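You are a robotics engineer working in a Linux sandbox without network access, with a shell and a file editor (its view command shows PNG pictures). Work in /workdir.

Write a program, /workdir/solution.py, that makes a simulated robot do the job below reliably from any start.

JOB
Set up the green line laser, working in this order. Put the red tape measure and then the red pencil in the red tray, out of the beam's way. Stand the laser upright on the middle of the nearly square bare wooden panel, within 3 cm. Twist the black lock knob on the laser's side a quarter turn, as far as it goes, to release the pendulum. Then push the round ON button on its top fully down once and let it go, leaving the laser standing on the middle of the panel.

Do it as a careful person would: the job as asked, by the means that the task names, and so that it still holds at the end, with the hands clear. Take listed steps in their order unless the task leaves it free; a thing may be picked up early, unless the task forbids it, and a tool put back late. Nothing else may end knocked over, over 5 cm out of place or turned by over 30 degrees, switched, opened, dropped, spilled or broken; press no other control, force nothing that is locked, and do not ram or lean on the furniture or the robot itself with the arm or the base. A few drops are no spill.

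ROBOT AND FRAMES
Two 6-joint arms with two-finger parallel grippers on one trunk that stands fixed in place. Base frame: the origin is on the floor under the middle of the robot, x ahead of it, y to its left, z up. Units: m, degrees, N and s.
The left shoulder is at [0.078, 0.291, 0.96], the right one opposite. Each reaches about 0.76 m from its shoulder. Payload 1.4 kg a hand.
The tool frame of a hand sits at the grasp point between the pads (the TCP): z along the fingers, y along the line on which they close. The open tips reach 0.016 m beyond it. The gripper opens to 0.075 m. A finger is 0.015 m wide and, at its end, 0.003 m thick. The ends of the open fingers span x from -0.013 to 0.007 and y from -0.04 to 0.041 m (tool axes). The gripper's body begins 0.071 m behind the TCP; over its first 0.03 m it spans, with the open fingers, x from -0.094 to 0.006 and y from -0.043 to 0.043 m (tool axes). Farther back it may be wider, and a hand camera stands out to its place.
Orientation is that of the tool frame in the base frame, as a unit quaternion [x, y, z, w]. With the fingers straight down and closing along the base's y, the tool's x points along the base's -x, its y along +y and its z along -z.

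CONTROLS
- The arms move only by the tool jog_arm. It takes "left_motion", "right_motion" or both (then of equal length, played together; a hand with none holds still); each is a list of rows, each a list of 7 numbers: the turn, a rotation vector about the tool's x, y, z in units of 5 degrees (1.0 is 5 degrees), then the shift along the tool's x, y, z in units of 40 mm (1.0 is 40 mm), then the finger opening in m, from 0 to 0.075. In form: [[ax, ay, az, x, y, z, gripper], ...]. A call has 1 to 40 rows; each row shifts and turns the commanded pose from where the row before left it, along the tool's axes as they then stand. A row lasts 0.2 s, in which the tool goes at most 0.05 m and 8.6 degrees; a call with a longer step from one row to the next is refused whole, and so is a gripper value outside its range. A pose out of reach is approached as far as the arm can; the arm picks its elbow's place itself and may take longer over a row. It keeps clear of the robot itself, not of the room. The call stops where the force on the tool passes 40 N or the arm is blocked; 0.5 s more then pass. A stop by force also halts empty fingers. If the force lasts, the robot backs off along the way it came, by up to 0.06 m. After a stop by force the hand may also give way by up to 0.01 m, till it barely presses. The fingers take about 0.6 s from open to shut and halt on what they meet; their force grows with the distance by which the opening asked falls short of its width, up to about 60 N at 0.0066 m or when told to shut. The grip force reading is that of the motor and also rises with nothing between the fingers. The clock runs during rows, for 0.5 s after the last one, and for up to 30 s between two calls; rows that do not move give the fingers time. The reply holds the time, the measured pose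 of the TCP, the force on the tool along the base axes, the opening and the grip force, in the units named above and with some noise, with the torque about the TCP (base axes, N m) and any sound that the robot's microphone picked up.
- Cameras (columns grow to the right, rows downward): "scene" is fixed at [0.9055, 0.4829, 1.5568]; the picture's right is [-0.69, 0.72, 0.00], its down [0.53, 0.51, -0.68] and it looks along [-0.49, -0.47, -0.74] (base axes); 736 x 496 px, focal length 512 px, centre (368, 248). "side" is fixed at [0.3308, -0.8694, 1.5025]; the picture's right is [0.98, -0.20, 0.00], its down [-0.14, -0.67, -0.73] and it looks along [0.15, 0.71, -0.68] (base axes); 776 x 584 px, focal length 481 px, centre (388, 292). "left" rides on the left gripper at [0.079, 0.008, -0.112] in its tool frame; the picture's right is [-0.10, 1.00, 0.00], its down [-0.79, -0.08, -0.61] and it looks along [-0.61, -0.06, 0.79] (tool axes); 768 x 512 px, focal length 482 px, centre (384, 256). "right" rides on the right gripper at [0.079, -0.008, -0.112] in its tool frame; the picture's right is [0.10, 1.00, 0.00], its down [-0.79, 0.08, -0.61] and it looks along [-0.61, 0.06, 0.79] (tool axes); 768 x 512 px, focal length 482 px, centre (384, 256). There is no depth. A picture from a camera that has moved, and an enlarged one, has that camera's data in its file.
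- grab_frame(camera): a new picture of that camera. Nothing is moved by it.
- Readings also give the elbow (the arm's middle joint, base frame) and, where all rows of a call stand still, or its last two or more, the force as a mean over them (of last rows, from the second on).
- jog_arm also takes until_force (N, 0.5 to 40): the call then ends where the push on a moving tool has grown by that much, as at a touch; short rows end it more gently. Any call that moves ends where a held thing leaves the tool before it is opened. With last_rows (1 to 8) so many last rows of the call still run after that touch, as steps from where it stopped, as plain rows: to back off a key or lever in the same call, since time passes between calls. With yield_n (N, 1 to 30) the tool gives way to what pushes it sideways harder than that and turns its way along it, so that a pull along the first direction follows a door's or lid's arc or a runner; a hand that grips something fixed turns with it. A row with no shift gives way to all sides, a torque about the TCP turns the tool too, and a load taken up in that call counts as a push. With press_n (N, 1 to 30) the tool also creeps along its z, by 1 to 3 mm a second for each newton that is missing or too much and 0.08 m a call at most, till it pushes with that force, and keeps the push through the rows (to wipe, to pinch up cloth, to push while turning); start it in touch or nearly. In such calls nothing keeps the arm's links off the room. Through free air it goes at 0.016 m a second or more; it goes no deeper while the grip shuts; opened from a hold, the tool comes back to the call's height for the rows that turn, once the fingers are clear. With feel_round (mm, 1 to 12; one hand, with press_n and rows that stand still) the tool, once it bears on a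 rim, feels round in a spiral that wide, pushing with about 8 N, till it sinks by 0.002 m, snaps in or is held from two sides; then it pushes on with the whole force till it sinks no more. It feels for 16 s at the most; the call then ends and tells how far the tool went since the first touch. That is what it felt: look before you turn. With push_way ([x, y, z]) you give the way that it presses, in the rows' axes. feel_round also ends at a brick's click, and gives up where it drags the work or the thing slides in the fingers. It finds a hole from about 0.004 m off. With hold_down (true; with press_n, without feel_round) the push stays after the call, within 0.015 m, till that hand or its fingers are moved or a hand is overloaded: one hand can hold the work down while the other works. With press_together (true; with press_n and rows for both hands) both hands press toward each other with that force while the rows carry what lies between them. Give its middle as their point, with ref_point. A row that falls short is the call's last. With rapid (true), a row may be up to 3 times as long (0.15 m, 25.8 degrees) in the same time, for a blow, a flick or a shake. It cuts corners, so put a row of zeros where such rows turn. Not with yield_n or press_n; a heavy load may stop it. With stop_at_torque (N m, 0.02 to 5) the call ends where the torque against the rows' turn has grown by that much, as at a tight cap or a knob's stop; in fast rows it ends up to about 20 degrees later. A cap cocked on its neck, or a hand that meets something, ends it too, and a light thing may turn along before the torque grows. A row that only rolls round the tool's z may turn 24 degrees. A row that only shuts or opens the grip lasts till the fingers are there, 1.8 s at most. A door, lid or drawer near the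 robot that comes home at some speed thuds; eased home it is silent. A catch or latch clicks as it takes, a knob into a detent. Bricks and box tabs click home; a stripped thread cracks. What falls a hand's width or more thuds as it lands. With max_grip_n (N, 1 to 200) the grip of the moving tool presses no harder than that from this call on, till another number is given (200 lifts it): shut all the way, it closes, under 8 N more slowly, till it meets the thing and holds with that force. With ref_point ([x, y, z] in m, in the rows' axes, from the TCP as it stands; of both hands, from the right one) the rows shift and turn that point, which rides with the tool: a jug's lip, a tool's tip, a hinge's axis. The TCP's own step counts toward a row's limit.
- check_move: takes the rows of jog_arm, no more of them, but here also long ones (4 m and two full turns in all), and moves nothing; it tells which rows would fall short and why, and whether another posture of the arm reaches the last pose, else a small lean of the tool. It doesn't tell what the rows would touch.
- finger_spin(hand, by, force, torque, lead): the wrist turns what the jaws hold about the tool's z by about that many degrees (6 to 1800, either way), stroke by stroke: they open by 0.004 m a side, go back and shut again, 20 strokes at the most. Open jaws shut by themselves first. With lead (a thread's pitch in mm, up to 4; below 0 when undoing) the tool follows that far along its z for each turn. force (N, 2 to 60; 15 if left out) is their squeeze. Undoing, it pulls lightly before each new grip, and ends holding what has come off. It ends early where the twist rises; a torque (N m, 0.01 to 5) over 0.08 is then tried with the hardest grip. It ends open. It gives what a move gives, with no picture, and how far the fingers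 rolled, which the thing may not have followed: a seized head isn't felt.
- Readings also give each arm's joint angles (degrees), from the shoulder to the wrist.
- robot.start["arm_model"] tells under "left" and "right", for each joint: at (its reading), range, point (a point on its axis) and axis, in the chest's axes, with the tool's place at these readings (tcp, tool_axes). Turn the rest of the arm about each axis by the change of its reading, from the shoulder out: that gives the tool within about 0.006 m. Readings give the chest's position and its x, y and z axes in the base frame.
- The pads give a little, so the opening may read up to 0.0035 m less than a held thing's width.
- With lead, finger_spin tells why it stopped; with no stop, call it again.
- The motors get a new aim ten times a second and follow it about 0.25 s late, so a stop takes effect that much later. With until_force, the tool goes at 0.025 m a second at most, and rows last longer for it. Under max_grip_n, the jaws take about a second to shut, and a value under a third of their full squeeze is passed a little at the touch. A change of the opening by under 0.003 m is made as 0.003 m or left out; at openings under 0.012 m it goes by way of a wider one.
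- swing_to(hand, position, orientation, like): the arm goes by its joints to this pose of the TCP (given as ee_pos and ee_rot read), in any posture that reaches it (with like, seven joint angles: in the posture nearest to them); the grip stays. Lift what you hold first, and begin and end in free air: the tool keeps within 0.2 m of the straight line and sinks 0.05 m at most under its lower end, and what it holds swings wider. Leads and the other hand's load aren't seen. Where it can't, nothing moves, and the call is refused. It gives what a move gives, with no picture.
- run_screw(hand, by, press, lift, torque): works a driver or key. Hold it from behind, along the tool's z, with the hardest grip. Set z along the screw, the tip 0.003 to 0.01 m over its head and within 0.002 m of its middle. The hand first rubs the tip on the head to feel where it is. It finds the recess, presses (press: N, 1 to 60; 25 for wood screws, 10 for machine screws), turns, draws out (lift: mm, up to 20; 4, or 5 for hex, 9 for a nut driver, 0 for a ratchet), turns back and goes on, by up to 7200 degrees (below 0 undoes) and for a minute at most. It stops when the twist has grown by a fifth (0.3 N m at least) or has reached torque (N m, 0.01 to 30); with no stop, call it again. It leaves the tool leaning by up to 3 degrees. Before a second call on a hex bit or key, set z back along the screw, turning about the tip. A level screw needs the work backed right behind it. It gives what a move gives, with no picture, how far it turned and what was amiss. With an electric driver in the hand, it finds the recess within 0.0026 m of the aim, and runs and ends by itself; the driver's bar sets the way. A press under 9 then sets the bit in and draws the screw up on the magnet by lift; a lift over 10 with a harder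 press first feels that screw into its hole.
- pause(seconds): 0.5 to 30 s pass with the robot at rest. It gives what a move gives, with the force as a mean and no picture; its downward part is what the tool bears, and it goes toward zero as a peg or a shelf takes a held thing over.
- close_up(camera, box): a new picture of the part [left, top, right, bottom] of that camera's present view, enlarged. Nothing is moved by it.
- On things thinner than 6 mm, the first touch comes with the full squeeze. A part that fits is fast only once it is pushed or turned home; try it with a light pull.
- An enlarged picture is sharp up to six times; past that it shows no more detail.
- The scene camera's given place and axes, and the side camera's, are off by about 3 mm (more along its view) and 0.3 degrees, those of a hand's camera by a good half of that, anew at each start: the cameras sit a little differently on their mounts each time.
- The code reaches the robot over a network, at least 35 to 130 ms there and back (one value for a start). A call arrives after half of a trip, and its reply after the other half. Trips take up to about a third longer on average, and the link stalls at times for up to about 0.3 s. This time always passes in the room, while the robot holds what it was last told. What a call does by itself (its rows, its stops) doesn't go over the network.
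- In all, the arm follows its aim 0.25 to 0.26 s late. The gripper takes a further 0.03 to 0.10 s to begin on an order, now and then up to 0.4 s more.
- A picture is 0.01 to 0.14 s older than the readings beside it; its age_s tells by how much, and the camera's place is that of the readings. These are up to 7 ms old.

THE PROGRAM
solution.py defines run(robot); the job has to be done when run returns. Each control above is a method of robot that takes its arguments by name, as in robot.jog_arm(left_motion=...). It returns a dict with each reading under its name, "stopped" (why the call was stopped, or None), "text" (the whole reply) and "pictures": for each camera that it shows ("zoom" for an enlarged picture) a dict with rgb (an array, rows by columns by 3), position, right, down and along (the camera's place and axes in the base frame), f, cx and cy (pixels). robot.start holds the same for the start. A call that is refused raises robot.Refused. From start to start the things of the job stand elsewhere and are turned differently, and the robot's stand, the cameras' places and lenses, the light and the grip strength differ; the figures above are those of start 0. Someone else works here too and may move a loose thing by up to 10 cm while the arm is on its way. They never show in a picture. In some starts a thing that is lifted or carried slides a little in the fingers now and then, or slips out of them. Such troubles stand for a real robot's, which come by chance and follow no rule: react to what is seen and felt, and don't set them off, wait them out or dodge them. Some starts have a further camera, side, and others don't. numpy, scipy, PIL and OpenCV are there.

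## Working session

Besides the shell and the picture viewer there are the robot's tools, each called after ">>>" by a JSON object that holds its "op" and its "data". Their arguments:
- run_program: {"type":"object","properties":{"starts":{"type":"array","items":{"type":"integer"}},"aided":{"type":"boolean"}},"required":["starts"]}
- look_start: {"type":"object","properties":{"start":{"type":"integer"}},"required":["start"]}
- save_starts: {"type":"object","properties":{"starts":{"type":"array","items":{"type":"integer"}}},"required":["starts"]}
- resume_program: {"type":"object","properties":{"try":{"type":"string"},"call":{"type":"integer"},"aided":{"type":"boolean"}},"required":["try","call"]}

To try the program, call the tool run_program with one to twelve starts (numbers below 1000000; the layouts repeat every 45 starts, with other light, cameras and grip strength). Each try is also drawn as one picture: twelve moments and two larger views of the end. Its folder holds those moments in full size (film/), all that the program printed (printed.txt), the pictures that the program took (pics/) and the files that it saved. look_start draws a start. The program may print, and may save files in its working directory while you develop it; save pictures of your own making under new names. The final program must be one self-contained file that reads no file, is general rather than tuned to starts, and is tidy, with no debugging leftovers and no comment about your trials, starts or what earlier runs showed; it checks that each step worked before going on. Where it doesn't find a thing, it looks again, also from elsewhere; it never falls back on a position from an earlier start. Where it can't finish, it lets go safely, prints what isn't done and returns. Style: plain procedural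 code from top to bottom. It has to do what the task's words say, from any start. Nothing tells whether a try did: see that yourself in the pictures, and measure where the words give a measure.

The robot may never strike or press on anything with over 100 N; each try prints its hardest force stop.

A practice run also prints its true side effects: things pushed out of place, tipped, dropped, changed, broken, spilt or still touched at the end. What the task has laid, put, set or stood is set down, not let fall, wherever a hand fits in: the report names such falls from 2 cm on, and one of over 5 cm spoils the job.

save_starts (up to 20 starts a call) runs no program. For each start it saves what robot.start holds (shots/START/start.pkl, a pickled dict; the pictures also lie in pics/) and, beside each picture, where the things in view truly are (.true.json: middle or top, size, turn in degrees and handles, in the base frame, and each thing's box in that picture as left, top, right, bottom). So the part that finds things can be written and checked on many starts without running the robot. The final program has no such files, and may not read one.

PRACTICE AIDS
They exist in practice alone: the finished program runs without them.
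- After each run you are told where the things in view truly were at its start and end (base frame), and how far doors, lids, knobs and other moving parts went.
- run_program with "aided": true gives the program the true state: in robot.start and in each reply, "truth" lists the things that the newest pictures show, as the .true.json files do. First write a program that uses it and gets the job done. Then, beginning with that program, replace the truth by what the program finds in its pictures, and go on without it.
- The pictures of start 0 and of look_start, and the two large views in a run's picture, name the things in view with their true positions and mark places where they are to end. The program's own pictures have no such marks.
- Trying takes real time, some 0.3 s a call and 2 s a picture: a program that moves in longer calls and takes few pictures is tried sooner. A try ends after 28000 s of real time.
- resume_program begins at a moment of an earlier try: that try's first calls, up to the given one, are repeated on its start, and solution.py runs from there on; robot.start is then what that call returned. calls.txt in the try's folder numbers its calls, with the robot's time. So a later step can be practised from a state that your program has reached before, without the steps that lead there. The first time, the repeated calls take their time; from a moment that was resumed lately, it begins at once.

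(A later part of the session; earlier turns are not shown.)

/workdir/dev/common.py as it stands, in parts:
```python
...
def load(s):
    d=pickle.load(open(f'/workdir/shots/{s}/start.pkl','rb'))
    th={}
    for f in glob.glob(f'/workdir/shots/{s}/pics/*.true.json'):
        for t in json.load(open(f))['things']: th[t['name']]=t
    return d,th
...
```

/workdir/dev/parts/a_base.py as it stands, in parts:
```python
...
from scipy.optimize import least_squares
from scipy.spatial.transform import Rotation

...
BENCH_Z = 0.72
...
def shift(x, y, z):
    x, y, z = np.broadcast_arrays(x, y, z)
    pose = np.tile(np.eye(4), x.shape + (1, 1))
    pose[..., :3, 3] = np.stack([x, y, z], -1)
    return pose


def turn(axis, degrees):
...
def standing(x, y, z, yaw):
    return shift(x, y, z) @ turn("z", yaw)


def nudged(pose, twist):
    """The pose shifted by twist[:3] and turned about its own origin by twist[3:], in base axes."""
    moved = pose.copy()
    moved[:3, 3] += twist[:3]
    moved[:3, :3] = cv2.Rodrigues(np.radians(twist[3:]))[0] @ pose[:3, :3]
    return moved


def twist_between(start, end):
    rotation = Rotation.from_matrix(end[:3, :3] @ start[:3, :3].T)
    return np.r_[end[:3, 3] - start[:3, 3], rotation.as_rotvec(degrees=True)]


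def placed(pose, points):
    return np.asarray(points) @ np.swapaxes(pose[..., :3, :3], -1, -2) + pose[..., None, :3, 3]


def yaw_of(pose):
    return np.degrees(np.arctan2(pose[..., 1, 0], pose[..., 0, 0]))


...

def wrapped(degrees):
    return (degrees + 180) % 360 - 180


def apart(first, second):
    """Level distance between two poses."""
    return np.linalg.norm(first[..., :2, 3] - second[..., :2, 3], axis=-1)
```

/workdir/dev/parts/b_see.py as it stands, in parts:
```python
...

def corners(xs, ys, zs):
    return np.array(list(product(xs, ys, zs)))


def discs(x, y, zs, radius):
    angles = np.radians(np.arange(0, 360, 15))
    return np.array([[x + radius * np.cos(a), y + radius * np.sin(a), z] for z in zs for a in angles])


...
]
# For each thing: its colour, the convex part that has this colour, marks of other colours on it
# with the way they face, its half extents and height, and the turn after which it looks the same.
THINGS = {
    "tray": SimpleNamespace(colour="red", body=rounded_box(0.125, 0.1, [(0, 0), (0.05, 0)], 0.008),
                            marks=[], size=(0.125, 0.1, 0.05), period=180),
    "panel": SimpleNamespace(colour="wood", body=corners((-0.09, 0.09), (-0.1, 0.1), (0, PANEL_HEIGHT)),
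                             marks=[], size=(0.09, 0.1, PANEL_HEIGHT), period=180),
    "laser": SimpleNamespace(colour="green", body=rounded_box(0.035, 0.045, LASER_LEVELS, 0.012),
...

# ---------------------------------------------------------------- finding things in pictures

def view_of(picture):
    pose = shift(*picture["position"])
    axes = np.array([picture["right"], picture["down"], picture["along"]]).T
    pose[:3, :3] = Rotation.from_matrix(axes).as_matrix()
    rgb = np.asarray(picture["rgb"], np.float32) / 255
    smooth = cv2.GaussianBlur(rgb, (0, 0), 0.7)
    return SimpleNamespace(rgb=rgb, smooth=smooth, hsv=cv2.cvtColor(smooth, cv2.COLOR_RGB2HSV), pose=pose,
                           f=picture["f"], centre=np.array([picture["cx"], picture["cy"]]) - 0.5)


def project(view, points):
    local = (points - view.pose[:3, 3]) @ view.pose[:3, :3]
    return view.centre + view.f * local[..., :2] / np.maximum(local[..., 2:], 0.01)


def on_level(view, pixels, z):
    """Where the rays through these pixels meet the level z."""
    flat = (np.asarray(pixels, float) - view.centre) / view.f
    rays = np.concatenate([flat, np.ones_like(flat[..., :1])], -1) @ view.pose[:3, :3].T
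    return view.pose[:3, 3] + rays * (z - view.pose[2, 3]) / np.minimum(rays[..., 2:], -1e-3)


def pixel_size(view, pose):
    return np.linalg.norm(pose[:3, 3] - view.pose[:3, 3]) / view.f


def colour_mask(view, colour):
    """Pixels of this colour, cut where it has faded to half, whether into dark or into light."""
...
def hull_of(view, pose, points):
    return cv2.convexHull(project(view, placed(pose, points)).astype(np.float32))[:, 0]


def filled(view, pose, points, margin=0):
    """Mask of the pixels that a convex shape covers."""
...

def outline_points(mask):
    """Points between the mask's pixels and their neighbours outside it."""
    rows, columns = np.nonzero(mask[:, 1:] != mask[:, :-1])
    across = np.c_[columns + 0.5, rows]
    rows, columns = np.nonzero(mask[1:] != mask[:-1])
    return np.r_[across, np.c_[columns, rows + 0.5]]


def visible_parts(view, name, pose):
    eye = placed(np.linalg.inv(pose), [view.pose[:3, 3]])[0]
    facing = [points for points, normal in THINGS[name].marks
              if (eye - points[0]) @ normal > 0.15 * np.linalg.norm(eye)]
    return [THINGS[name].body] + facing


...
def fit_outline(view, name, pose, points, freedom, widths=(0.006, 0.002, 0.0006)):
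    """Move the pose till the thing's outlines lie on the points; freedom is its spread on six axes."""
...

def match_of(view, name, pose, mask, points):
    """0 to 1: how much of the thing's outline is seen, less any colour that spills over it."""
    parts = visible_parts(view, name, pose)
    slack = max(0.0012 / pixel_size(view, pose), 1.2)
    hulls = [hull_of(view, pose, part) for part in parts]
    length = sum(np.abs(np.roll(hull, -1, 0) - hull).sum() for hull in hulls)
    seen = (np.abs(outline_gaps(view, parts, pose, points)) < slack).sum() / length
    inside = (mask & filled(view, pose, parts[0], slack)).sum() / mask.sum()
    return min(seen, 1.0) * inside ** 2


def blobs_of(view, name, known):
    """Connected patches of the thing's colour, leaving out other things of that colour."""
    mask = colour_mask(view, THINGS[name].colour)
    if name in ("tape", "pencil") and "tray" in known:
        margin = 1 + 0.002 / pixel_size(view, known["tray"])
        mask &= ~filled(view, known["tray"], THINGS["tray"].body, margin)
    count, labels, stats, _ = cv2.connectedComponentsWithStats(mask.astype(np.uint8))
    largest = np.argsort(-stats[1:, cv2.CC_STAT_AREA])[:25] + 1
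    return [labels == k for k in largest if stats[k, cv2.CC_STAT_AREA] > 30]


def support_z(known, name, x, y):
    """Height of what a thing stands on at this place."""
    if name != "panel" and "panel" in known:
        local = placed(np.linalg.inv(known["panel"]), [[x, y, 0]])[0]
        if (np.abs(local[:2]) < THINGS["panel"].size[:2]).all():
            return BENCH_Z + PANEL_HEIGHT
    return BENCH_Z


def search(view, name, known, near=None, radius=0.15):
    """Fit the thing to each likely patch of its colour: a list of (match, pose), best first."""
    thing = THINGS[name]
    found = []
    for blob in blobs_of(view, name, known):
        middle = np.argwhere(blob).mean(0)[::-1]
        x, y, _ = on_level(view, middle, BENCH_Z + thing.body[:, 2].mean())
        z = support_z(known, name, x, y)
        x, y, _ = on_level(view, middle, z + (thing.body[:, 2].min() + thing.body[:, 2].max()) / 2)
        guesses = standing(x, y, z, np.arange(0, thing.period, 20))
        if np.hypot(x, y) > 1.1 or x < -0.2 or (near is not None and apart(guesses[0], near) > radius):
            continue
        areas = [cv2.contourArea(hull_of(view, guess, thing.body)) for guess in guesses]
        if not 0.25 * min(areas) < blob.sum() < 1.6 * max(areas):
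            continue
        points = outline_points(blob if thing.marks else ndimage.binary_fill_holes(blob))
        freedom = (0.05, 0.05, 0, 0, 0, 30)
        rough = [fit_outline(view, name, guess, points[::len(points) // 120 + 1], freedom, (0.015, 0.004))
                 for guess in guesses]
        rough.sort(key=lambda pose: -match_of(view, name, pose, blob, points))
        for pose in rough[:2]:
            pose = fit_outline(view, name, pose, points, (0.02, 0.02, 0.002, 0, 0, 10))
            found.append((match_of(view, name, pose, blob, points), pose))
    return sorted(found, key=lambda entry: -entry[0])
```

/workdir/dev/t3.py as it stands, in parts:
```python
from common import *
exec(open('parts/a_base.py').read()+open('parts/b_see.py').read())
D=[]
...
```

```bash
cd /workdir/dev; python - <<'E'
s=open('parts/b_see.py').read()
s=s.replace('''    return SimpleNamespace(rgb=rgb, smooth=smooth, hsv=cv2.cvtColor(smooth, cv2.COLOR_RGB2HSV), pose=pose,
                           f=picture["f"], centre=np.array([picture["cx"], picture["cy"]]) - 0.5)''','''    return SimpleNamespace(rgb=rgb, smooth=smooth, hsv=cv2.cvtColor(smooth, cv2.COLOR_RGB2HSV), pose=pose,
                           f=picture["f"], centre=np.array([picture["cx"], picture["cy"]]) - 0.5,
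                           clear=np.ones(rgb.shape[:2], bool))''')
a=s.index('def outline_points'); b=s.index('def visible_parts')
s=s[:a]+'''def in_sight(view, pixels):
    """Which of these pixels lie in the picture and aren't hidden by the hand."""
    return ndimage.map_coordinates(view.clear, pixels.T[::-1], order=0)


def outline_points(view, mask):
    """Points between the mask's pixels and their neighbours outside it."""
    rows, columns = np.nonzero(mask[:, 1:] != mask[:, :-1])
    across = np.c_[columns + 0.5, rows]
    rows, columns = np.nonzero(mask[1:] != mask[:-1])
    points = np.r_[across, np.c_[columns, rows + 0.5]]
    return points[in_sight(view, points)]


def along(corner_points, spacing):
    """Evenly spaced points on the line through these corners."""
    lengths = np.r_[0, np.cumsum(np.linalg.norm(np.diff(corner_points, axis=0), axis=1))]
    marks = np.arange(0, lengths[-1] + 1e-9, spacing)
    return np.array([np.interp(marks, lengths, column) for column in np.transpose(corner_points)]).T


'''+s[b:]
a=s.index('def match_of'); b=s.index('def blobs_of')
s=s[:a]+'''def match_of(view, name, pose, mask, points):
    """0 to 1: how much of the thing's outline is seen, less any colour that spills over it."""
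    parts = visible_parts(view, name, pose)
    slack = max(0.0012 / pixel_size(view, pose), 1.3)
    hulls = [np.clip(hull_of(view, pose, part), -2000, 3000) for part in parts]
    expected = np.concatenate([along(np.r_[hull, hull[:1]], 2) for hull in hulls])
    shown = expected[in_sight(view, expected)]
    seen = (cKDTree(points).query(shown)[0] < slack).sum() / max(len(shown), 0.5 * len(expected))
    return seen * ((mask & filled(view, pose, parts[0], slack)).sum() / mask.sum()) ** 2


def mask_of(view, name, known):
    """Pixels of the thing's colour, leaving out the tray, which has that colour too."""
    mask = colour_mask(view, THINGS[name].colour)
    if name in ("tape", "pencil") and "tray" in known:
        margin = 1 + 0.003 / pixel_size(view, known["tray"])
        mask &= ~filled(view, known["tray"], THINGS["tray"].body, margin)
    return mask


'''+s[b:]
a=s.index('def blobs_of'); b=s.index('def support_z')
s=s[:a]+s[b:]
a=s.index('def search')
s=s[:a]+'''def lettering_yaw(view, pose):
    """The tape measure's turn, from the white lettering on its red disc."""
    disc = filled(view, pose, discs(0, 0, (0.035,), 0.02)) & view.clear
    if disc.sum() < 20:
        return yaw_of(pose)
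    paleness = view.smooth[..., 1][disc]
    pale = paleness >= (np.median(paleness) + np.percentile(paleness, 98)) / 2
    spots = on_level(view, np.argwhere(disc)[pale, ::-1], pose[2, 3] + 0.035)[:, :2]
    spots -= spots.mean(0)
    x, y = np.linalg.eigh(spots.T @ spots)[1][:, 1]
    return yaw_of(pose) + wrapped(2 * (np.degrees(np.arctan2(y, x)) - LETTERING_SKEW - yaw_of(pose))) / 2


def refine(view, name, known, pose, freedom=(0.02, 0.02, 0.002, 0, 0, 10)):
    """Fit the thing close to where it is expected: (match, pose)."""
    mask = mask_of(view, name, known)
    labels = cv2.connectedComponents(mask.astype(np.uint8))[1]
    touching = labels[mask & filled(view, pose, THINGS[name].body, 0.01 / pixel_size(view, pose))]
    mask = np.isin(labels, np.unique(touching))
    points = outline_points(view, mask if THINGS[name].marks else ndimage.binary_fill_holes(mask))
    if len(points) < 20:
        return 0.0, pose
    pose = fit_outline(view, name, pose, points, freedom, (0.015, 0.005, 0.002, 0.0006))
    if name == "tape":
        pose = standing(*pose[:3, 3], lettering_yaw(view, pose))
    return match_of(view, name, pose, mask, points), pose


def search(view, name, known):
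    """Fit the thing to each likely patch of its colour: a list of (match, pose), best first."""
    thing = THINGS[name]
    middle_z = (thing.body[:, 2].min() + thing.body[:, 2].max()) / 2
    _, labels, stats, middles = cv2.connectedComponentsWithStats(mask_of(view, name, known).astype(np.uint8))
    found = []
    for label in np.argsort(-stats[1:, cv2.CC_STAT_AREA])[:25] + 1:
        x, y, _ = on_level(view, middles[label], BENCH_Z + middle_z)
        z = support_z(known, name, x, y)
        x, y, _ = on_level(view, middles[label], z + middle_z)
        guesses = standing(x, y, z, np.arange(0, thing.period, 20))
        areas = [cv2.contourArea(hull_of(view, guess, thing.body)) for guess in guesses]
        if np.hypot(x, y) > 1.1 or not 0.25 * min(areas) < stats[label, cv2.CC_STAT_AREA] < 1.6 * max(areas):
            continue
        blob = labels == label
        points = outline_points(view, blob if thing.marks else ndimage.binary_fill_holes(blob))
        if len(points) < 20:
            continue
        rough = [fit_outline(view, name, guess, points[::len(points) // 120 + 1], (0.05, 0.05, 0, 0, 0, 30),
                             (0.015, 0.004)) for guess in guesses]
        rough.sort(key=lambda pose: -match_of(view, name, pose, blob, points))
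        fine = [fit_outline(view, name, pose, points, (0.02, 0.02, 0.002, 0, 0, 10)) for pose in rough[:3]]
        found.append(max(((match_of(view, name, pose, blob, points), pose) for pose in fine), key=first_of))
    return sorted(found, key=first_of, reverse=True)
'''
s=s.replace("# For each thing:","LETTERING_SKEW = 0\n# For each thing:")
open('parts/b_see.py','w').write(s)
s=open('parts/a_base.py').read()
s=s.replace("from scipy.spatial.transform","from scipy.spatial import cKDTree\nfrom scipy.spatial.transform")
s=s.replace('''def wrapped(''','''def first_of(entry):
    return entry[0]


def wrapped(''')
open('parts/a_base.py','w').write(s)
E
cat > parts/c_cloth.py <<'E'


# ---------------------------------------------------------------- placing a camera by the cloth's pattern

CELL = 0.001
MAP_CORNER = np.array([-0.3, -1.1])
MAP_CELLS = (1500, 2000)


def lens_of(view):
    return np.array([[view.f, 0, view.centre[0]], [0, view.f, view.centre[1]], [0, 0, 1]])


def cell_place(cells):
    flat = MAP_CORNER + CELL * np.asarray(cells, float)
    return np.concatenate([flat, np.full_like(flat[..., :1], BENCH_Z)], -1)


def pattern_of(view, corner, size):
    """The cloth's fine pattern, as seen from straight above, in a window of the map; and where it is seen."""
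    to_ray = np.c_[[0, CELL, 0], [CELL, 0, 0], cell_place(corner) - view.pose[:3, 3]]
    warp = lens_of(view) @ view.pose[:3, :3].T @ to_ray
    grey = np.float32(view.clear & (view.hsv[..., 1] < 0.3))
    layers = np.dstack([np.log(view.smooth.mean(2) + 0.03), grey])
    layers = cv2.warpPerspective(layers, warp, size[::-1], flags=cv2.INTER_LINEAR | cv2.WARP_INVERSE_MAP)
    seen = cv2.erode(np.float32(layers[..., 1] > 0.5), np.ones((5, 5)))
    fine, coarse = (cv2.GaussianBlur(layers[..., 0] * seen, (0, 0), width)
                    / (cv2.GaussianBlur(seen, (0, 0), width) + 1e-4) for width in (1.2, 5))
    pattern = (fine - coarse) * seen
    return pattern / (np.sqrt(cv2.GaussianBlur(pattern ** 2, (0, 0), 6)) + 0.01), seen


def map_cloth(job):
    """Map the cloth round the things from enlarged parts of the scene camera's view."""
    view = view_of(job.robot.start["pictures"]["scene"])
    height, width = view.clear.shape
    total, count = np.zeros((2,) + MAP_CELLS, np.float32)
    for left, top in product(range(4), repeat=2):
        box = np.array([left * width, top * height, (left + 1) * width, (top + 1) * height]) // 4
        places = on_level(view, corners(np.linspace(*box[::2], 4), np.linspace(*box[1::2], 4), [0])[:, :2], BENCH_Z)
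        if min(np.linalg.norm(places - pose[:3, 3], axis=1).min() for pose in job.known.values()) < 0.2:
            part = view_of(job.robot.close_up(camera="scene", box=box.tolist())["pictures"]["zoom"])
            pattern, seen = pattern_of(part, (0, 0), MAP_CELLS)
            total += pattern
            count += seen
    job.cloth = total / np.maximum(count, 1)


def peak_of(scores):
    """(score, place to a fraction of a cell) of the highest score, which may not lie on the rim."""
    i, j = np.unravel_index(scores.argmax(), scores.shape)
    if min(i, j) == 0 or max(i, j) == len(scores) - 1:
        return 0.0, None
    before, after = scores[[i - 1, i], [j, j - 1]], scores[[i + 1, i], [j, j + 1]]
    return scores[i, j], (i, j) + (before - after) / (2 * (before + after - 2 * scores[i, j]) - 1e-9)


def locate(cloth, view):
    """Correct the view's pose by matching patches of the cloth with the map. Tells whether it worked."""
    for reach, half, slack in ((55, 24, 3.0), (6, 16, 1.2)):
        ahead = on_level(view, view.centre, BENCH_Z) - view.pose[:3, 3]
        middle = view.pose[:3, 3] + ahead * min(1, 0.3 / np.linalg.norm(ahead))
        corner = np.clip((middle[:2] - MAP_CORNER) // CELL - 300, 90, np.subtract(MAP_CELLS, 690)).astype(int)
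        pattern, seen = pattern_of(view, corner, (600, 600))
        pixels, places = [], []
        for i, j in product(range(half, 600 - half, 16), repeat=2):
            patch = np.s_[i - half:i + half, j - half:j + half]
            if seen[patch].mean() < 0.8:
                continue
            top, left = corner + (i, j) - half - reach
            around = cloth[top:top + 2 * (half + reach), left:left + 2 * (half + reach)]
            score, offset = peak_of(cv2.matchTemplate(around, pattern[patch], cv2.TM_CCOEFF_NORMED))
            if score > 0.4:
                pixels.append(project(view, cell_place(corner + (i, j))))
                places.append(cell_place(corner + (i, j) + offset - reach))
        if len(places) < 20:
            return False
        pixels, places = np.array(pixels), np.array(places)
        agree = cv2.findHomography(places[:, :2], pixels, cv2.RANSAC, slack)[1].ravel() > 0
        if agree.sum() < 15 or np.linalg.eigvalsh(np.cov(places[agree, :2].T))[0] < 0.012 ** 2:
            return False
        guess = np.linalg.inv(view.pose)
        _, turned, moved = cv2.solvePnP(places[agree], pixels[agree], lens_of(view), None,
                                        cv2.Rodrigues(guess[:3, :3])[0], guess[:3, 3:].copy(), True)
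        view.pose = np.linalg.inv(nudged(shift(*moved.ravel()), np.r_[0, 0, 0, np.degrees(turned.ravel())]))
    print('  located', agree.sum(), 'of', len(agree))  # dev
    return True
E
cat > parts/d_arm.py <<'E'


# ---------------------------------------------------------------- the arms' geometry

SHOULDERS = {"left": (0.06, 0.3, 0.96), "right": (0.06, -0.3, 0.96)}
SHOULDER_LINK, UPPER_ARM, WRIST_LINK = 0.02, 0.264, 0.074
FOREARM = (0.245, 0, 0.06)
WRIST_TO_TOOL = (0.044, 0, 0.1663)
OPEN = 0.075
# By joint: heading, shoulder, elbow, and the wrist's pitch, yaw and roll.
LOWEST = np.array([-110, -60, 30, -84, -82, -112])
HIGHEST = np.array([110, 110, 160, 84, 82, 112])
COMFORT = np.array([20, 20, 30, 15, 25, 15])
FRICTION_LAG = np.array([0.18, 0.72, 0.4, 0.25, 0.32, 0.33])
RAISING = np.array([0, -1, 0.6, 0, 0, 0])
PARKED = {"left": np.array([25, -15, 105, 75, 0, 0]), "right": np.array([-25, -15, 105, 75, 0, 0])}
# The edge of an open finger as its hand's camera sees it, in the tool's frame.
FINGER_EDGE = np.array([[-42.5, 37.9, -34.8], [-17.2, 37.2, 0], [-4.4, 37, 13.3], [5.1, 37.4, 14.9],
                        [6.7, 39.7, 14], [5.1, 45.6, -11.7]]) / 1000


def forward(hand, joints):
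    heading, shoulder, elbow, pitch, yaw, roll = np.moveaxis(joints, -1, 0)
    return (standing(*SHOULDERS[hand], heading) @ shift(SHOULDER_LINK, 0, 0) @ turn("y", shoulder)
            @ shift(0, 0, UPPER_ARM) @ turn("y", elbow - 90) @ shift(*FOREARM) @ turn("y", pitch - 90)
            @ shift(0, 0, -WRIST_LINK) @ turn("x", yaw) @ turn("z", roll) @ turn("y", 180) @ shift(*WRIST_TO_TOOL))


def inverse(hand, pose):
    """Joint angles for a tool pose; beyond reach, the elbow comes out straight."""
    x, y, z = np.moveaxis(pose[..., :3, 3] - pose[..., :3, :3] @ WRIST_TO_TOOL - SHOULDERS[hand], -1, 0)
    heading = np.arctan2(y, x)
    axes = turn("z", -np.degrees(heading))[..., :3, :3] @ pose[..., :3, :3] * (-1, 1, -1)
    slope = np.arctan2(axes[..., 0, 2], axes[..., 2, 2])
    out, up = np.hypot(x, y) - SHOULDER_LINK + WRIST_LINK * np.sin(slope), z + WRIST_LINK * np.cos(slope)
    forearm = np.linalg.norm(FOREARM)
    bend = np.arccos(np.clip((out ** 2 + up ** 2 - UPPER_ARM ** 2 - forearm ** 2) / (2 * UPPER_ARM * forearm), -1, 1))
    shoulder = np.arctan2(out, up) - np.arctan2(forearm * np.sin(bend), UPPER_ARM + forearm * np.cos(bend))
    elbow = bend + np.arctan2(FOREARM[2], FOREARM[0])
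    return np.degrees(np.stack([heading, shoulder, elbow, slope + np.pi - shoulder - elbow,
                                -np.arcsin(np.clip(axes[..., 1, 2], -1, 1)),
                                np.arctan2(axes[..., 1, 0], axes[..., 1, 1])], -1))


def jacobian(hand, joints):
    poses = forward(hand, joints + np.r_[np.zeros((1, 6)), 0.01 * np.eye(6)])
    return np.array([twist_between(poses[0], pose) for pose in poses[1:]]).T / 0.01


def finger_points(opening):
    """Corners of the finger on the tool's +y side."""
    return np.array([[-0.005, 0, 0.014], [0.006, 0, 0.015], [-0.005, 0.003, 0.014], [0.006, 0.003, 0.015],
                     [-0.018, 0, 0], [-0.018, 0.006, 0], [-0.045, 0, -0.035], [-0.045, 0.016, -0.035],
                     [0.006, 0.016, -0.035], [0.006, 0, -0.06], [0.006, 0.025, -0.06],
                     [-0.07, 0, -0.06], [-0.07, 0.025, -0.06]]) + (0, opening / 2, 0)


# ---------------------------------------------------------------- where the hands truly are

OFFSET_SPREAD = np.array([1, 1.2, 1.2, 3, 1.5, 3])
FRAME_SPREAD = np.array([0.012, 0.012, 0.005, 0.3, 0.3, 0.5])
LOCAL_SPREAD = np.array([0.0012, 0.0012, 0.0012, 0.25, 0.25, 0.25])
SIGHTING_NOISE = np.array([0.0007, 0.0007, 0.0007, 0.2, 0.2, 0.2])


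def read_pose(reply, hand):
    pose = shift(*reply[hand + "_ee_pos"])
    pose[:3, :3] = Rotation.from_quat(reply[hand + "_ee_rot"]).as_matrix()
    return pose


def new_arm(robot, hand):
    """joints and command are as the motors read them; offsets, sightings and weights correct them."""
    pose = read_pose(robot.start, hand)
    mount = np.linalg.inv(pose) @ view_of(robot.start["pictures"][hand]).pose
    joints = inverse(hand, pose)
    return SimpleNamespace(robot=robot, name=hand, reply=robot.start, joints=joints, command=joints,
                           way=np.zeros(6), opening=OPEN, given_mount=mount, mount=mount, edges=0,
                           offsets=np.zeros(6), sightings=[], postures=np.zeros((0, 6)), weights=np.zeros((0, 6)))


def likeness(postures, others):
    return np.exp(-((postures[..., None, :] - others) ** 2).sum(-1) / (2 * 20 ** 2))


def frame_error(arm):
    return FRAME_SPREAD ** 2 * arm.weights.sum(0)


def error_at(arm, posture):
    return frame_error(arm) + LOCAL_SPREAD ** 2 * (likeness(posture, arm.postures) @ arm.weights)


def learn_errors(arm):
    """Explain all sightings of the camera by joint offsets, a frame error and smooth local errors."""
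    read = np.array([joints for joints, _ in arm.sightings])
    tools = [camera @ np.linalg.inv(arm.mount) for _, camera in arm.sightings]
    for _ in range(2):
        arm.postures = read + arm.offsets
        slopes = np.concatenate([jacobian(arm.name, posture) for posture in arm.postures])
        misses = np.concatenate([twist_between(*pair) for pair in zip(forward(arm.name, arm.postures), tools)])
        covariance = (slopes * OFFSET_SPREAD ** 2 @ slopes.T
                      + np.kron(np.ones((len(read), len(read))), np.diag(FRAME_SPREAD ** 2))
                      + np.kron(likeness(arm.postures, arm.postures), np.diag(LOCAL_SPREAD ** 2))
                      + np.kron(np.eye(len(read)), np.diag(SIGHTING_NOISE ** 2)))
        weights = np.linalg.solve(covariance, misses + slopes @ arm.offsets)
        arm.offsets = OFFSET_SPREAD ** 2 * (slopes.T @ weights)
        arm.weights = weights.reshape(-1, 6)


def tool_pose(arm):
    posture = arm.joints + arm.offsets
    return nudged(forward(arm.name, posture), error_at(arm, posture))


def rough_postures(arm, poses):
    return inverse(arm.name, shift(*-frame_error(arm)[:3]) @ poses)


def posture_for(arm, pose):
    return inverse(arm.name, nudged(pose, -error_at(arm, rough_postures(arm, pose))))


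def learn_mount(arm, view):
    """Find how the camera sits on the hand from the open fingers' edges, summed over all pictures."""
    brightness = np.log(view.smooth.mean(2) + 0.05)
    arm.edges = arm.edges + np.minimum(np.hypot(*np.gradient(brightness)), 0.08)
    edge = along(FINGER_EDGE, 0.001)
    steps = np.arange(-0.004, 0.0041, 0.00025)
    moves = corners(steps, steps, steps[::2] * 1.5)
    lens = SimpleNamespace(pose=arm.given_mount, f=view.f, centre=view.centre)
    pixels = project(lens, np.r_[edge, edge * (1, -1, 1)] - moves[:, None] @ arm.given_mount[:3, :3].T)
    scores = ndimage.map_coordinates(cv2.GaussianBlur(arm.edges, (0, 0), 0.7), pixels.T[::-1], order=1).mean(0)
    best = moves[np.argmax(scores * np.exp(-((moves / (0.015, 0.015, 0.015)) ** 2).sum(1)))]
    arm.mount = arm.given_mount @ shift(*best)
    print('  mount', best * 1000)  # dev


def hand_view(job, arm, learn=True):
    """A picture from the hand's camera, which also corrects the arm's readings where the cloth shows."""
    jog(arm, [], rest=1)
    view = view_of(arm.robot.grab_frame(camera=arm.name)["pictures"][arm.name])
    width = arm.reply[arm.name + "_grip_width"]
    if width > OPEN - 0.0005:
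        learn_mount(arm, view)
    tool = tool_pose(arm)
    view.pose = expected = tool @ arm.mount
    view.clear[int(0.74 * len(view.clear)):] = False
    for side in (1, -1):
        view.clear &= ~filled(view, tool, finger_points(width) * (1, side, 1), 6)
    if learn and job.cloth is not None and locate(job.cloth, view):
        miss = twist_between(expected, view.pose)
        print('  miss', np.round(twist_between(tool, view.pose @ np.linalg.inv(arm.mount)) * [1000, 1000, 1000, 1, 1, 1], 1))  # dev
        if np.linalg.norm(miss[:3]) < 0.06 and np.linalg.norm(miss[3:]) < 10:
            arm.sightings.append((arm.joints, view.pose))
    if arm.sightings:
        learn_errors(arm)
    view.pose = tool_pose(arm) @ arm.mount
    return view


# ---------------------------------------------------------------- moving

def steps_between(hand, start, end, pace):
    """Postures from start to end, about pace metres apart."""
    poses = forward(hand, np.linspace(start, end, 5))
    twists = np.array([twist_between(*pair) for pair in zip(poses, poses[1:])])
    size = max(np.linalg.norm(twists[:, :3], axis=1).max(), np.linalg.norm(twists[:, 3:], axis=1).max() / 190)
    return list(np.linspace(start, end, int(4 * size / pace) + 2)[1:])


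def jog(arm, postures, pace=0.03, rest=0, **options):
    """Move through true postures, leading each joint by its friction. Tells whether it got to the end."""
    strain = np.clip(arm.command - arm.joints - FRICTION_LAG * arm.way, -1.2, 1.2)
    joints, commands = arm.joints, [arm.command]
    for posture in postures:
        for step in steps_between(arm.name, joints, posture - arm.offsets, pace):
            arm.way = np.clip(arm.way + (step - joints) / 0.12, -1, 1)
            joints = step
            commands += steps_between(arm.name, commands[-1], joints + strain + FRICTION_LAG * arm.way, 0.04)
    commands += commands[-1:] * rest
    for first in range(0, len(commands) - 1, 40):
        poses = forward(arm.name, np.array(commands[first:first + 41]))
        rows = [[*Rotation.from_matrix(step[:3, :3]).as_rotvec(degrees=True) / 5, *step[:3, 3] / 0.04, arm.opening]
                for step in np.linalg.inv(poses[:-1]) @ poses[1:]]
        arm.reply = arm.robot.jog_arm(**{arm.name + "_motion": np.round(rows, 5).tolist()}, **options)
        arm.joints = inverse(arm.name, read_pose(arm.reply, arm.name))
        arm.command = commands[first + len(rows)]
        if arm.reply["stopped"] or "out of reach" in arm.reply["text"]:
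            print('  STOP', arm.reply["stopped"], "out of reach" in arm.reply["text"], arm.reply[arm.name + "_wrist_force"], np.round(arm.joints + arm.offsets))  # dev
            arm.command = arm.joints + FRICTION_LAG * arm.way
            return False
    return True


def follow(arm, poses, pace=0.015, **options):
    return jog(arm, [posture_for(arm, pose) for pose in poses], pace, **options)


def glide(arm, goal, pace=0.015, **options):
    """Move the tool in a straight line."""
    start = tool_pose(arm)
    twist = twist_between(start, goal)
    count = int(max(np.linalg.norm(twist[:3]) / 0.015, np.linalg.norm(twist[3:]) / 4)) + 1
    return follow(arm, [nudged(start, twist * k / count) for k in range(1, count + 1)], pace, **options)


def miss_of(arm, goal):
    """How far the tool is from the goal, along the goal's axes."""
    return (np.linalg.inv(goal) @ tool_pose(arm))[:3, 3]


def settle(arm, goal, tolerance=(0.003, 0.0008, 0.003)):
    """Take out what friction and load have left of the way to the goal."""
    for _ in range(5):
        print('   settle', np.round(miss_of(arm, goal) * 1000, 1), np.round(posture_for(arm, goal) - arm.joints - arm.offsets, 2))  # dev
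        if (np.abs(miss_of(arm, goal)) < tolerance).all():
            return True
        follow(arm, [goal])
    return (np.abs(miss_of(arm, goal)) < tolerance).all()


def set_fingers(arm, opening, **options):
    arm.opening = opening
    jog(arm, [], rest=4, **options)
    return arm.reply[arm.name + "_grip_width"]
E
```

```text
(no output)
```

```bash
cd /workdir/dev; cat > parts/e_plan.py <<'E'


# ---------------------------------------------------------------- choosing how to take and put things

CLUTTER_HEIGHT = 0.125
UNFIT = 20
MOVE_COST = 1.5
CARRY_HEIGHT = {"tape": 0.08, "pencil": 0.08, "laser": PANEL_HEIGHT + 0.022}
THING_POINTS = {"tape": discs(0, 0, (0.01,), 0.038)[::2], "laser": corners((-0.035, 0.035), (-0.06, 0.045), (0.03,)),
                "pencil": corners(np.linspace(-0.096, 0.096, 9), (0,), (0.005,))}
HAND_POINTS = np.r_[corners((-0.094, -0.045, 0.006), (-0.05, 0, 0.05), (-0.071, -0.1)),
                    corners((0.067, 0.092), (-0.02, 0.02), (-0.1, -0.125)), corners((0.04,), (0,), (-0.11,)),
                    corners((-0.09, -0.005), (-0.035, 0.035), (-0.165, -0.2))]
KNOB = shift(0, -0.058, 0.058)
KNOB_FACE = 0.008
LOCKED, FREE = -45, 45
BUTTON = shift(0, 0.015, 0.106)


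def hand_points(opening):
    return np.r_[finger_points(opening), finger_points(opening) * (1, -1, 1), HAND_POINTS]


def pointing(yaw, tilt):
    """A tool that points down, and by tilt toward the bearing yaw."""
    return turn("z", yaw) @ turn("y", 180 - np.asarray(tilt))


def lifted(pose, height):
    return shift(0, 0, height) @ pose


def backed(pose, distance):
    return pose @ shift(0, 0, -np.asarray(distance))


def strain_of(arm, poses):
    """Cost of coming near the joints' limits."""
    postures = rough_postures(arm, poses)
    room = np.minimum(postures - LOWEST, HIGHEST - postures)
    return UNFIT * (room.min(-1) < 0) + (np.clip(1 - room / COMFORT, 0, 2) ** 2).sum(-1)


def crowding_of(known, points, leave_out=(), wanted=0.025):
    """Cost of bringing a set of points near the known things."""
    gap = np.full(points.shape[:-2], wanted)
    for name in set(known) - set(leave_out):
        local = (points - known[name][:3, 3]) @ known[name][:3, :3]
        beside = (np.abs(local[..., :2]) - THINGS[name].size[:2]).max(-1)
        if name == "tray":
            beside = np.abs(beside + 0.004) - 0.004
        gap = np.minimum(gap, np.maximum(beside, local[..., 2] - THINGS[name].size[2]).min(-1))
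    return 3 * (1 - gap / wanted) ** 2 + UNFIT / 4 * (gap < 0)


def hazard_of(known, poses, opening, leave_out):
    """Cost of a hand near the known things, near the bench, or low over the far side, where other tools lie."""
    points = placed(poses, hand_points(opening))
    heights = points[..., 2] - BENCH_Z
    x, y, _ = known["panel"][:3, 3] - known["tray"][:3, 3]
    away = np.array([y, -x, 0]) / np.hypot(x, y)
    beyond = (points - poses[..., None, :3, 3]) @ away * np.sign(away @ known["panel"][:3, 3])
    clutter = (np.clip(CLUTTER_HEIGHT - heights, 0, None) * np.clip(beyond - 0.03, 0, None)).max(-1) / 0.003
    low = np.clip(1 - heights[..., -len(HAND_POINTS):].min(-1) / 0.04, 0, None)
    return crowding_of(known, points, leave_out) + clutter + 6 * low ** 2


def grips_of(name):
    """Ways to take a thing, in its frame: where to aim, how it is then held, the opening and a cost."""
    if name == "laser":
        yaws, skews, tilts, offsets = (-90, 90), (0,), range(-30, 61, 6), (0,)
    elif name == "tape":
        yaws, skews, tilts, offsets = (0, 90, 180, 270), (-12, 0, 12), range(-8, 57, 8), (0,)
    else:
        yaws, skews, tilts, offsets = (0, 180), range(-45, 46, 15), range(0, 51, 10), (-0.05, -0.025, 0, 0.025, 0.05)
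    yaw, skew, tilt, offset = corners_of(yaws, skews, tilts, offsets).T
    tip = -placed(pointing(0, tilt), finger_points(0))[..., 2].min(-1)
    place = shift(offset, 0, {"laser": 0.058, "tape": 0.006, "pencil": 0.0}[name] + tip)
    opening = np.minimum(0.036 / np.cos(np.radians(skew)) ** 2, OPEN) if name == "pencil" else np.full(len(yaw), OPEN)
    cost = ((tilt - 15) / 50) ** 2 + (skew / (35 if name == "pencil" else 25)) ** 2 + (offset / 0.06) ** 2
    return place @ pointing(yaw + skew, tilt), place @ pointing(yaw, tilt), opening, cost


def hover_distance(poses):
    """How far back along the tool the fingers clear everything on the bench."""
    return (BENCH_Z + CLUTTER_HEIGHT + 0.025 - poses[..., 2, 3]) / -poses[..., 2, 2]


def carry_path(name, start, goal, spin, count):
    """Level poses of a thing on its way, turning mostly late, once it has left its neighbours."""
    part = np.linspace(0, 1, count)
    x, y = start[:2, 3, None] + (goal[..., :2, 3] - start[:2, 3])[..., None] * part if goal.ndim == 2 else \
        np.moveaxis(start[:2, 3, None] + (goal[..., :2, 3] - start[:2, 3])[..., None] * part, -2, 0)
    return standing(x, y, BENCH_Z + CARRY_HEIGHT[name], yaw_of(start) + np.asarray(spin)[..., None] * part ** 1.3)


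def best_route(job, arm, name, start, holds, openings, costs, goals, goal_costs):
    """The cheapest pairing of a hold and a goal: (cost, index of the hold, goal, turn on the way)."""
    tools = goals @ holds[:, None]
    totals = costs[:, None] + goal_costs + strain_of(arm, tools)
    hold, goal = np.unravel_index(np.argsort(totals, None)[:3000], totals.shape)
    totals = totals[hold, goal] + hazard_of(job.known, tools[hold, goal], openings.max(), (name, "panel"))
    spin = wrapped(yaw_of(goals[goal]) - yaw_of(start))
    spins = np.stack([spin, spin - 360 * np.sign(spin)])
    paths = carry_path(name, start, goals[goal], spins, 10)
    totals = totals + strain_of(arm, paths @ holds[hold, None]).max(-1) + (spins / 200) ** 2
    way, best = np.unravel_index(totals.argmin(), totals.shape)
    return totals[way, best], hold[best], goals[goal[best]], spins[way, best]


def plan_move(job, name, goals, goal_costs):
    """The best hand and grip to take a thing and put it at one of the goals."""
    aims, holds, openings, costs = grips_of(name)
    tools = job.known[name] @ aims
    costs = costs + np.max([hazard_of(job.known, backed(tools, distance), openings.max(), (name, "panel"))
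                            for distance in (0, 0.03, 0.06)], 0)
    costs += crowding_of(job.known, placed(tools, hand_points(openings.max())), set(job.known) - {"panel"}, 0.008)
    plans = []
    for arm in job.arms.values():
        taking = costs + strain_of(arm, tools) + strain_of(arm, backed(tools, hover_distance(tools))) / 2
        few = np.argsort(taking)[:60]
        cost, k, goal, spin = best_route(job, arm, name, job.known[name], holds[few], np.array([RELEASE[name]]),
                                         taking[few], goals, goal_costs)
        plans.append(SimpleNamespace(cost=cost, arm=arm, aim=aims[few[k]], hold=holds[few[k]],
                                     opening=openings[few[k]], goal=goal, spin=spin))
    return min(plans, key=lambda plan: plan.cost)


RELEASE = {"tape": OPEN, "laser": OPEN, "pencil": 0.026}


def tray_goals(job, name):
    """Places in the tray and their costs; the tape measure goes to one side, to leave the pencil room."""
    x, y, yaw = corners(np.linspace(-0.06, 0.06, 7), np.linspace(-0.055, 0.055, 11), range(0, 360, 15)).T
    goals = job.known["tray"] @ standing(x, y, TRAY_FLOOR, yaw)
    costs = crowding_of(job.known, placed(goals, THING_POINTS[name]), (name,), 0.02)
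    if name == "tape":
        costs += (np.clip(0.035 - np.abs(y), 0, None) / 0.02) ** 2 + (np.clip(0.05 - np.abs(x), 0, None) / 0.06) ** 2
    keep = costs < costs.min() + 2
    return goals[keep], costs[keep]


def knob_grips():
    """Tool poses that pinch the knob's fin, in the frame of the upright fin, and their costs."""
    side, tilt = corners_of((1, -1), range(0, 73, 6)).T
    tools = pointing(90 * side, tilt * side)
    reach = placed(tools, finger_points(0))[..., 1].max(-1)
    level = placed(tools, [[0, 0, 0.007]])[:, 0, 2]
    return shift(0, KNOB_FACE - 0.003 - reach, -level) @ tools, ((tilt - 62) / 40) ** 2 + 0.5 * (side < 0)


def twist_costs(job, lasers):
    """Costs of twisting the knob, by arm, pose of the laser and grip."""
    grips, costs = knob_grips()
    tools = (lasers @ KNOB)[:, None, None] @ turn("y", np.linspace(LOCKED, FREE + 10, 5)) @ grips[:, None]
    tools = np.concatenate([tools, backed(tools[:, :, [0, -1]], 0.06)], 2)
    costs = costs + hazard_of(job.known, tools, 0.02, ("laser",)).max(-1)
    return np.array([costs + 2 * strain_of(arm, tools).max(-1) for arm in job.arms.values()])


def panel_goals(job):
    """The laser on the middle of the panel at every turn, and the cost of getting the knob twisted from there."""
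    goals = standing(*job.known["panel"][:2, 3], BENCH_Z + PANEL_HEIGHT, np.arange(0, 360, 7.5))
    costs = twist_costs(job, goals).min((0, 2))
    _, holds, _, grip_costs = grips_of("laser")
    tools = lifted(goals, 0.01) @ holds[:, None]
    handling = grip_costs[:, None] + hazard_of(job.known, tools, OPEN, ("laser",))
    handling = np.concatenate([handling + 2 * strain_of(arm, tools) for arm in job.arms.values()])
    for _, way in product(range(3), (1, -1)):
        worst, later = handling, costs.copy()
        for steps in range(1, 25):
            worst = np.maximum(worst, np.roll(handling, way * steps, 1))
            costs = np.minimum(costs, MOVE_COST + 1.5 * worst.min(0) + np.roll(later, way * steps))
    return goals, costs
E
python - <<'E'
s=open('parts/b_see.py').read()
s=s.replace('''def corners(xs, ys, zs):
    return np.array(list(product(xs, ys, zs)))''','''def combinations(*values):
    return np.array(list(product(*values)))''')
open('parts/b_see.py','w').write(s)
import re,glob
for f in glob.glob('parts/*.py'):
    s=open(f).read(); s=re.sub(r'\bcorners(_of)?\(','combinations(',s)
    s=s.replace('''    x, y = start[:2, 3, None] + (goal[..., :2, 3] - start[:2, 3])[..., None] * part if goal.ndim == 2 else \\
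        np.moveaxis(start[:2, 3, None] + (goal[..., :2, 3] - start[:2, 3])[..., None] * part, -2, 0)
''','''    x, y = (start[k, 3] + (goal[..., k, 3, None] - start[k, 3]) * part for k in (0, 1))
''')
    open(f,'w').write(s)
E
cat > lib.py <<'E'
import glob,sys,time
from common import load,save,montage,label,np,runlog,runpics,rgb,rundir,pickle
for _f in sorted(glob.glob('/workdir/dev/parts/*.py')): exec(compile(open(_f).read(),_f,'exec'))
N={'tray':'coffee pod tray','panel':'bare wood panel','laser':'line laser','tape':'tape measure','pencil':"carpenter's pencil"}
def true_known(th): return {n:standing(*th[N[n]]['centre'][:2],0.72,th[N[n]]['yaw']) for n in N}
E
cat > tplan.py <<'E'
from lib import *
for s in range(int(sys.argv[1]),int(sys.argv[2])):
    d,th=load(s); robot=SimpleNamespace(start=d)
    job=SimpleNamespace(known=true_known(th),arms={h:new_arm(robot,h) for h in HANDS}); o='%2d'%s; t=time.time()
    def desc(p,n):
        T=p.aim; tilt=np.degrees(np.arctan2(-T[2,0],-T[2,2]))
        return ' %s%4.1f t%3.0f s%4.0f'%(p.arm.name[0],p.cost,tilt,p.spin)
    for n in ('tape','pencil'):
        p=plan_move(job,n,*tray_goals(job,n)); job.known[n]=p.goal; o+=' |'+desc(p,n)
        if n=='pencil': o+=' k%3.0f o%3.0f'%(wrapped(yaw_of(p.aim@np.linalg.inv(p.hold))),p.aim[0,3]*1000)
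    o+=' |'
    for k in range(5):
        p=plan_move(job,'laser',*panel_goals(job))
        c=twist_costs(job,job.known['laser'][None])[:,0]
        if k and c.min()<p.cost+MOVE_COST:
            a,g=np.unravel_index(c.argmin(),c.shape); o+=' TW %s%.1f g%d yaw%.0f'%('lr'[a],c.min(),g*6,yaw_of(job.known['laser'])); break
        job.known['laser']=p.goal; o+=desc(p,'laser')
    print(o,'%.0fs'%(time.time()-t),flush=True)
E
export OMP_NUM_THREADS=1; (python tplan.py 0 23 > o1.txt &  python tplan.py 23 45 > o2.txt; wait); cat o1.txt o2.txt
```

```text
 0 | r 0.2 t 32 s  -5 | r 0.6 t 30 s -31 k  0 o 25 | l 3.2 t 42 s -66 r 0.8 t 48 s -68 TW r0.1 g54 yaw-75 1s
 1 | r 0.9 t 24 s  65 | r 1.3 t 30 s -84 k  0 o 50 | l 1.5 t  6 s-142 TW r0.7 g54 yaw-38 1s
 2 | r 0.9 t 32 s  49 | r 0.5 t 30 s -14 k  0 o 25 | l 1.1 t 42 s -32 TW r0.2 g60 yaw-53 1s
 3 | r 0.4 t 32 s  23 | r 2.0 t 30 s -61 k-15 o 25 | l 1.9 t -6 s-107 TW r0.3 g60 yaw-45 1s
 4 | r 0.4 t 32 s  -8 | r 2.2 t 20 s -76 k-15 o 50 | l 0.6 t 30 s  -2 TW l0.3 g48 yaw-128 1s
 5 | r 0.6 t 32 s -11 | r 0.8 t 30 s   7 k  0 o 25 | l 2.2 t 30 s -72 r 1.6 t 12 s -98 TW r0.5 g48 yaw-60 1s
 6 | r 0.8 t 32 s  -3 | r 2.0 t 20 s-155 k  0 o-25 | l 1.2 t 36 s  56 TW l0.0 g60 yaw-120 1s
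 7 | r 0.2 t 32 s  16 | r 0.7 t 30 s -65 k  0 o 25 | l 2.3 t 12 s  76 TW l0.2 g48 yaw-128 1s
 8 | r 0.6 t 24 s -33 | r 1.2 t 30 s  23 k  0 o-25 | l 2.4 t 24 s  26 r 1.1 t 12 s -98 TW r0.4 g48 yaw-60 1s
 9 | r 0.3 t 24 s  11 | r 1.4 t 30 s -91 k-15 o-25 | l 3.5 t 54 s-132 r 0.8 t 36 s-120 TW l0.0 g60 yaw-120 1s
10 | r 1.0 t 24 s -14 | r 1.3 t 30 s -36 k  0 o 25 | l 0.2 t 30 s -21 TW l0.1 g54 yaw-120 1s
11 | r 0.6 t 32 s  28 | r 0.5 t 30 s -22 k  0 o 25 | l 1.6 t  6 s 132 TW r0.3 g60 yaw-53 1s
12 | r 0.5 t 24 s -15 | r 0.7 t 20 s  69 k  0 o  0 | l 2.4 t 24 s -84 r 1.0 t 30 s-135 TW l0.3 g48 yaw-120 1s
13 | r 0.7 t 32 s  49 | r 1.1 t 20 s  86 k  0 o 25 | l 0.4 t 24 s  10 TW l0.2 g48 yaw-128 1s
14 | r 0.8 t 24 s -24 | r27.1 t 40 s -90 k-45 o-25 | l 0.3 t 24 s -51 TW l0.1 g54 yaw-120 1s
15 | r 0.8 t 32 s   9 | r 0.5 t 20 s  60 k  0 o  0 | l 0.4 t 24 s -16 TW l0.3 g48 yaw-128 1s
16 | r 0.3 t 32 s  20 | r 1.6 t 30 s -20 k-30 o 25 | l 0.3 t 36 s  16 TW l0.0 g60 yaw-120 1s
17 | r 0.9 t 32 s -18 | r 0.9 t 20 s  71 k  0 o-25 | l 0.4 t 18 s  28 TW r0.3 g54 yaw-53 1s
18 | r 0.6 t 32 s   2 | r 0.7 t 20 s  25 k  0 o  0 | l 1.7 t -6 s 140 TW r0.5 g48 yaw-53 1s
19 | r 1.0 t 40 s  18 | r 1.1 t 20 s -46 k  0 o-25 | l 0.4 t 42 s -45 TW l0.0 g60 yaw-120 1s
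20 | r 0.2 t 32 s   4 | r 1.3 t 20 s  47 k  0 o-25 | l 1.4 t 60 s -60 TW l0.0 g60 yaw-112 1s
21 | r 0.7 t 24 s -10 | r 0.7 t 20 s -40 k  0 o 25 | l 0.7 t 18 s  71 TW l0.3 g42 yaw-120 1s
22 | r 0.5 t 32 s  30 | r 2.5 t 30 s  52 k 30 o 50 | l 0.2 t 30 s  -6 TW r0.1 g54 yaw-75 1s
23 | r 0.7 t 32 s  -5 | r 0.5 t 30 s  28 k  0 o 25 | l 0.9 t 24 s -99 TW l0.3 g48 yaw-128 1s
24 | r 0.6 t 24 s -24 | r 0.6 t 30 s -42 k  0 o-25 | l 1.0 t 12 s-100 TW r0.5 g60 yaw-30 1s
25 | r 0.6 t 32 s   7 | r 1.0 t 30 s -35 k  0 o 50 | l 3.4 t 36 s-109 r 1.0 t 54 s -60 TW r0.1 g60 yaw-60 1s
26 | r 0.4 t 24 s   2 | r 0.6 t 30 s  43 k  0 o 25 | r 2.4 t 42 s  66 TW l1.3 g42 yaw-158 1s
27 | r 1.8 t  0 s -52 | r 2.7 t 10 s   0 k-15 o-50 | r 0.8 t  0 s-120 TW l0.0 g60 yaw-142 1s
28 | r 1.0 t 24 s -36 | r 1.1 t 20 s -42 k  0 o-25 | l 0.9 t 24 s-117 TW l0.1 g54 yaw-128 1s
29 | r 0.9 t 32 s  28 | r 0.5 t 30 s  11 k  0 o 25 | l49.1 t  0 s-113 TW r0.5 g66 yaw-38 1s
30 | r 1.0 t 32 s  38 | r 0.8 t 20 s  49 k-15 o  0 | l 2.4 t 24 s  22 r 1.1 t 12 s -98 TW r0.6 g42 yaw-60 1s
31 | r 1.4 t 32 s  -3 | r 0.4 t 30 s   4 k  0 o 25 | l 3.9 t 42 s-166 r 0.8 t 36 s -52 TW r0.2 g60 yaw-60 1s
32 | r 0.5 t 24 s -10 | r 0.8 t 30 s -68 k  0 o-25 | l 0.3 t 30 s -59 TW l0.1 g54 yaw-128 1s
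33 | r 0.4 t 24 s  24 | r 2.1 t 20 s  -5 k 15 o  0 | l 1.2 t 18 s-136 TW r0.7 g48 yaw-38 1s
34 | r 0.7 t 24 s  14 | r 1.1 t 20 s  49 k  0 o  0 | l 0.7 t 18 s -65 TW l0.4 g42 yaw-120 1s
35 | r 0.7 t 32 s -20 | r 1.3 t 30 s -12 k  0 o  0 | l 4.4 t 60 s -79 r 1.1 t 54 s -67 TW r0.1 g60 yaw-67 1s
36 | r 0.4 t 32 s -25 | r25.9 t 30 s  -3 k 30 o-25 | l 3.9 t 36 s-153 r 1.0 t 48 s -60 TW r0.1 g60 yaw-60 1s
37 | r 0.5 t 32 s -43 | r26.2 t 30 s -28 k-30 o 25 | l 0.5 t 42 s  -5 TW r0.1 g60 yaw-60 1s
38 | r 0.8 t 32 s  14 | r 0.5 t 30 s  -3 k  0 o-25 | l 1.0 t 24 s  74 TW l0.1 g54 yaw-112 1s
39 | r 1.2 t 40 s  32 | r 0.5 t 30 s -11 k  0 o-25 | l 0.5 t 30 s  55 TW l0.1 g54 yaw-120 1s
40 | r 0.9 t 32 s -24 | r 1.2 t 30 s -80 k  0 o-25 | l 1.1 t  6 s -62 TW r0.8 g42 yaw-53 1s
41 | r 0.2 t 32 s  -6 | r 3.0 t 30 s -55 k-30 o 25 | l 0.4 t 30 s  34 TW l0.0 g54 yaw-112 1s
42 | r 0.8 t 24 s  -4 | r 0.8 t 20 s  26 k  0 o-25 | l 0.9 t 18 s-103 TW l0.3 g48 yaw-128 1s
43 | r 0.7 t 32 s   2 | r 0.5 t 30 s   5 k  0 o-25 | l 0.7 t 36 s  28 TW l0.2 g54 yaw-128 1s
44 | r 0.7 t 32 s   0 | r 0.6 t 30 s  15 k  0 o 25 | l 0.3 t 24 s -42 TW l0.2 g48 yaw-112 1s
```

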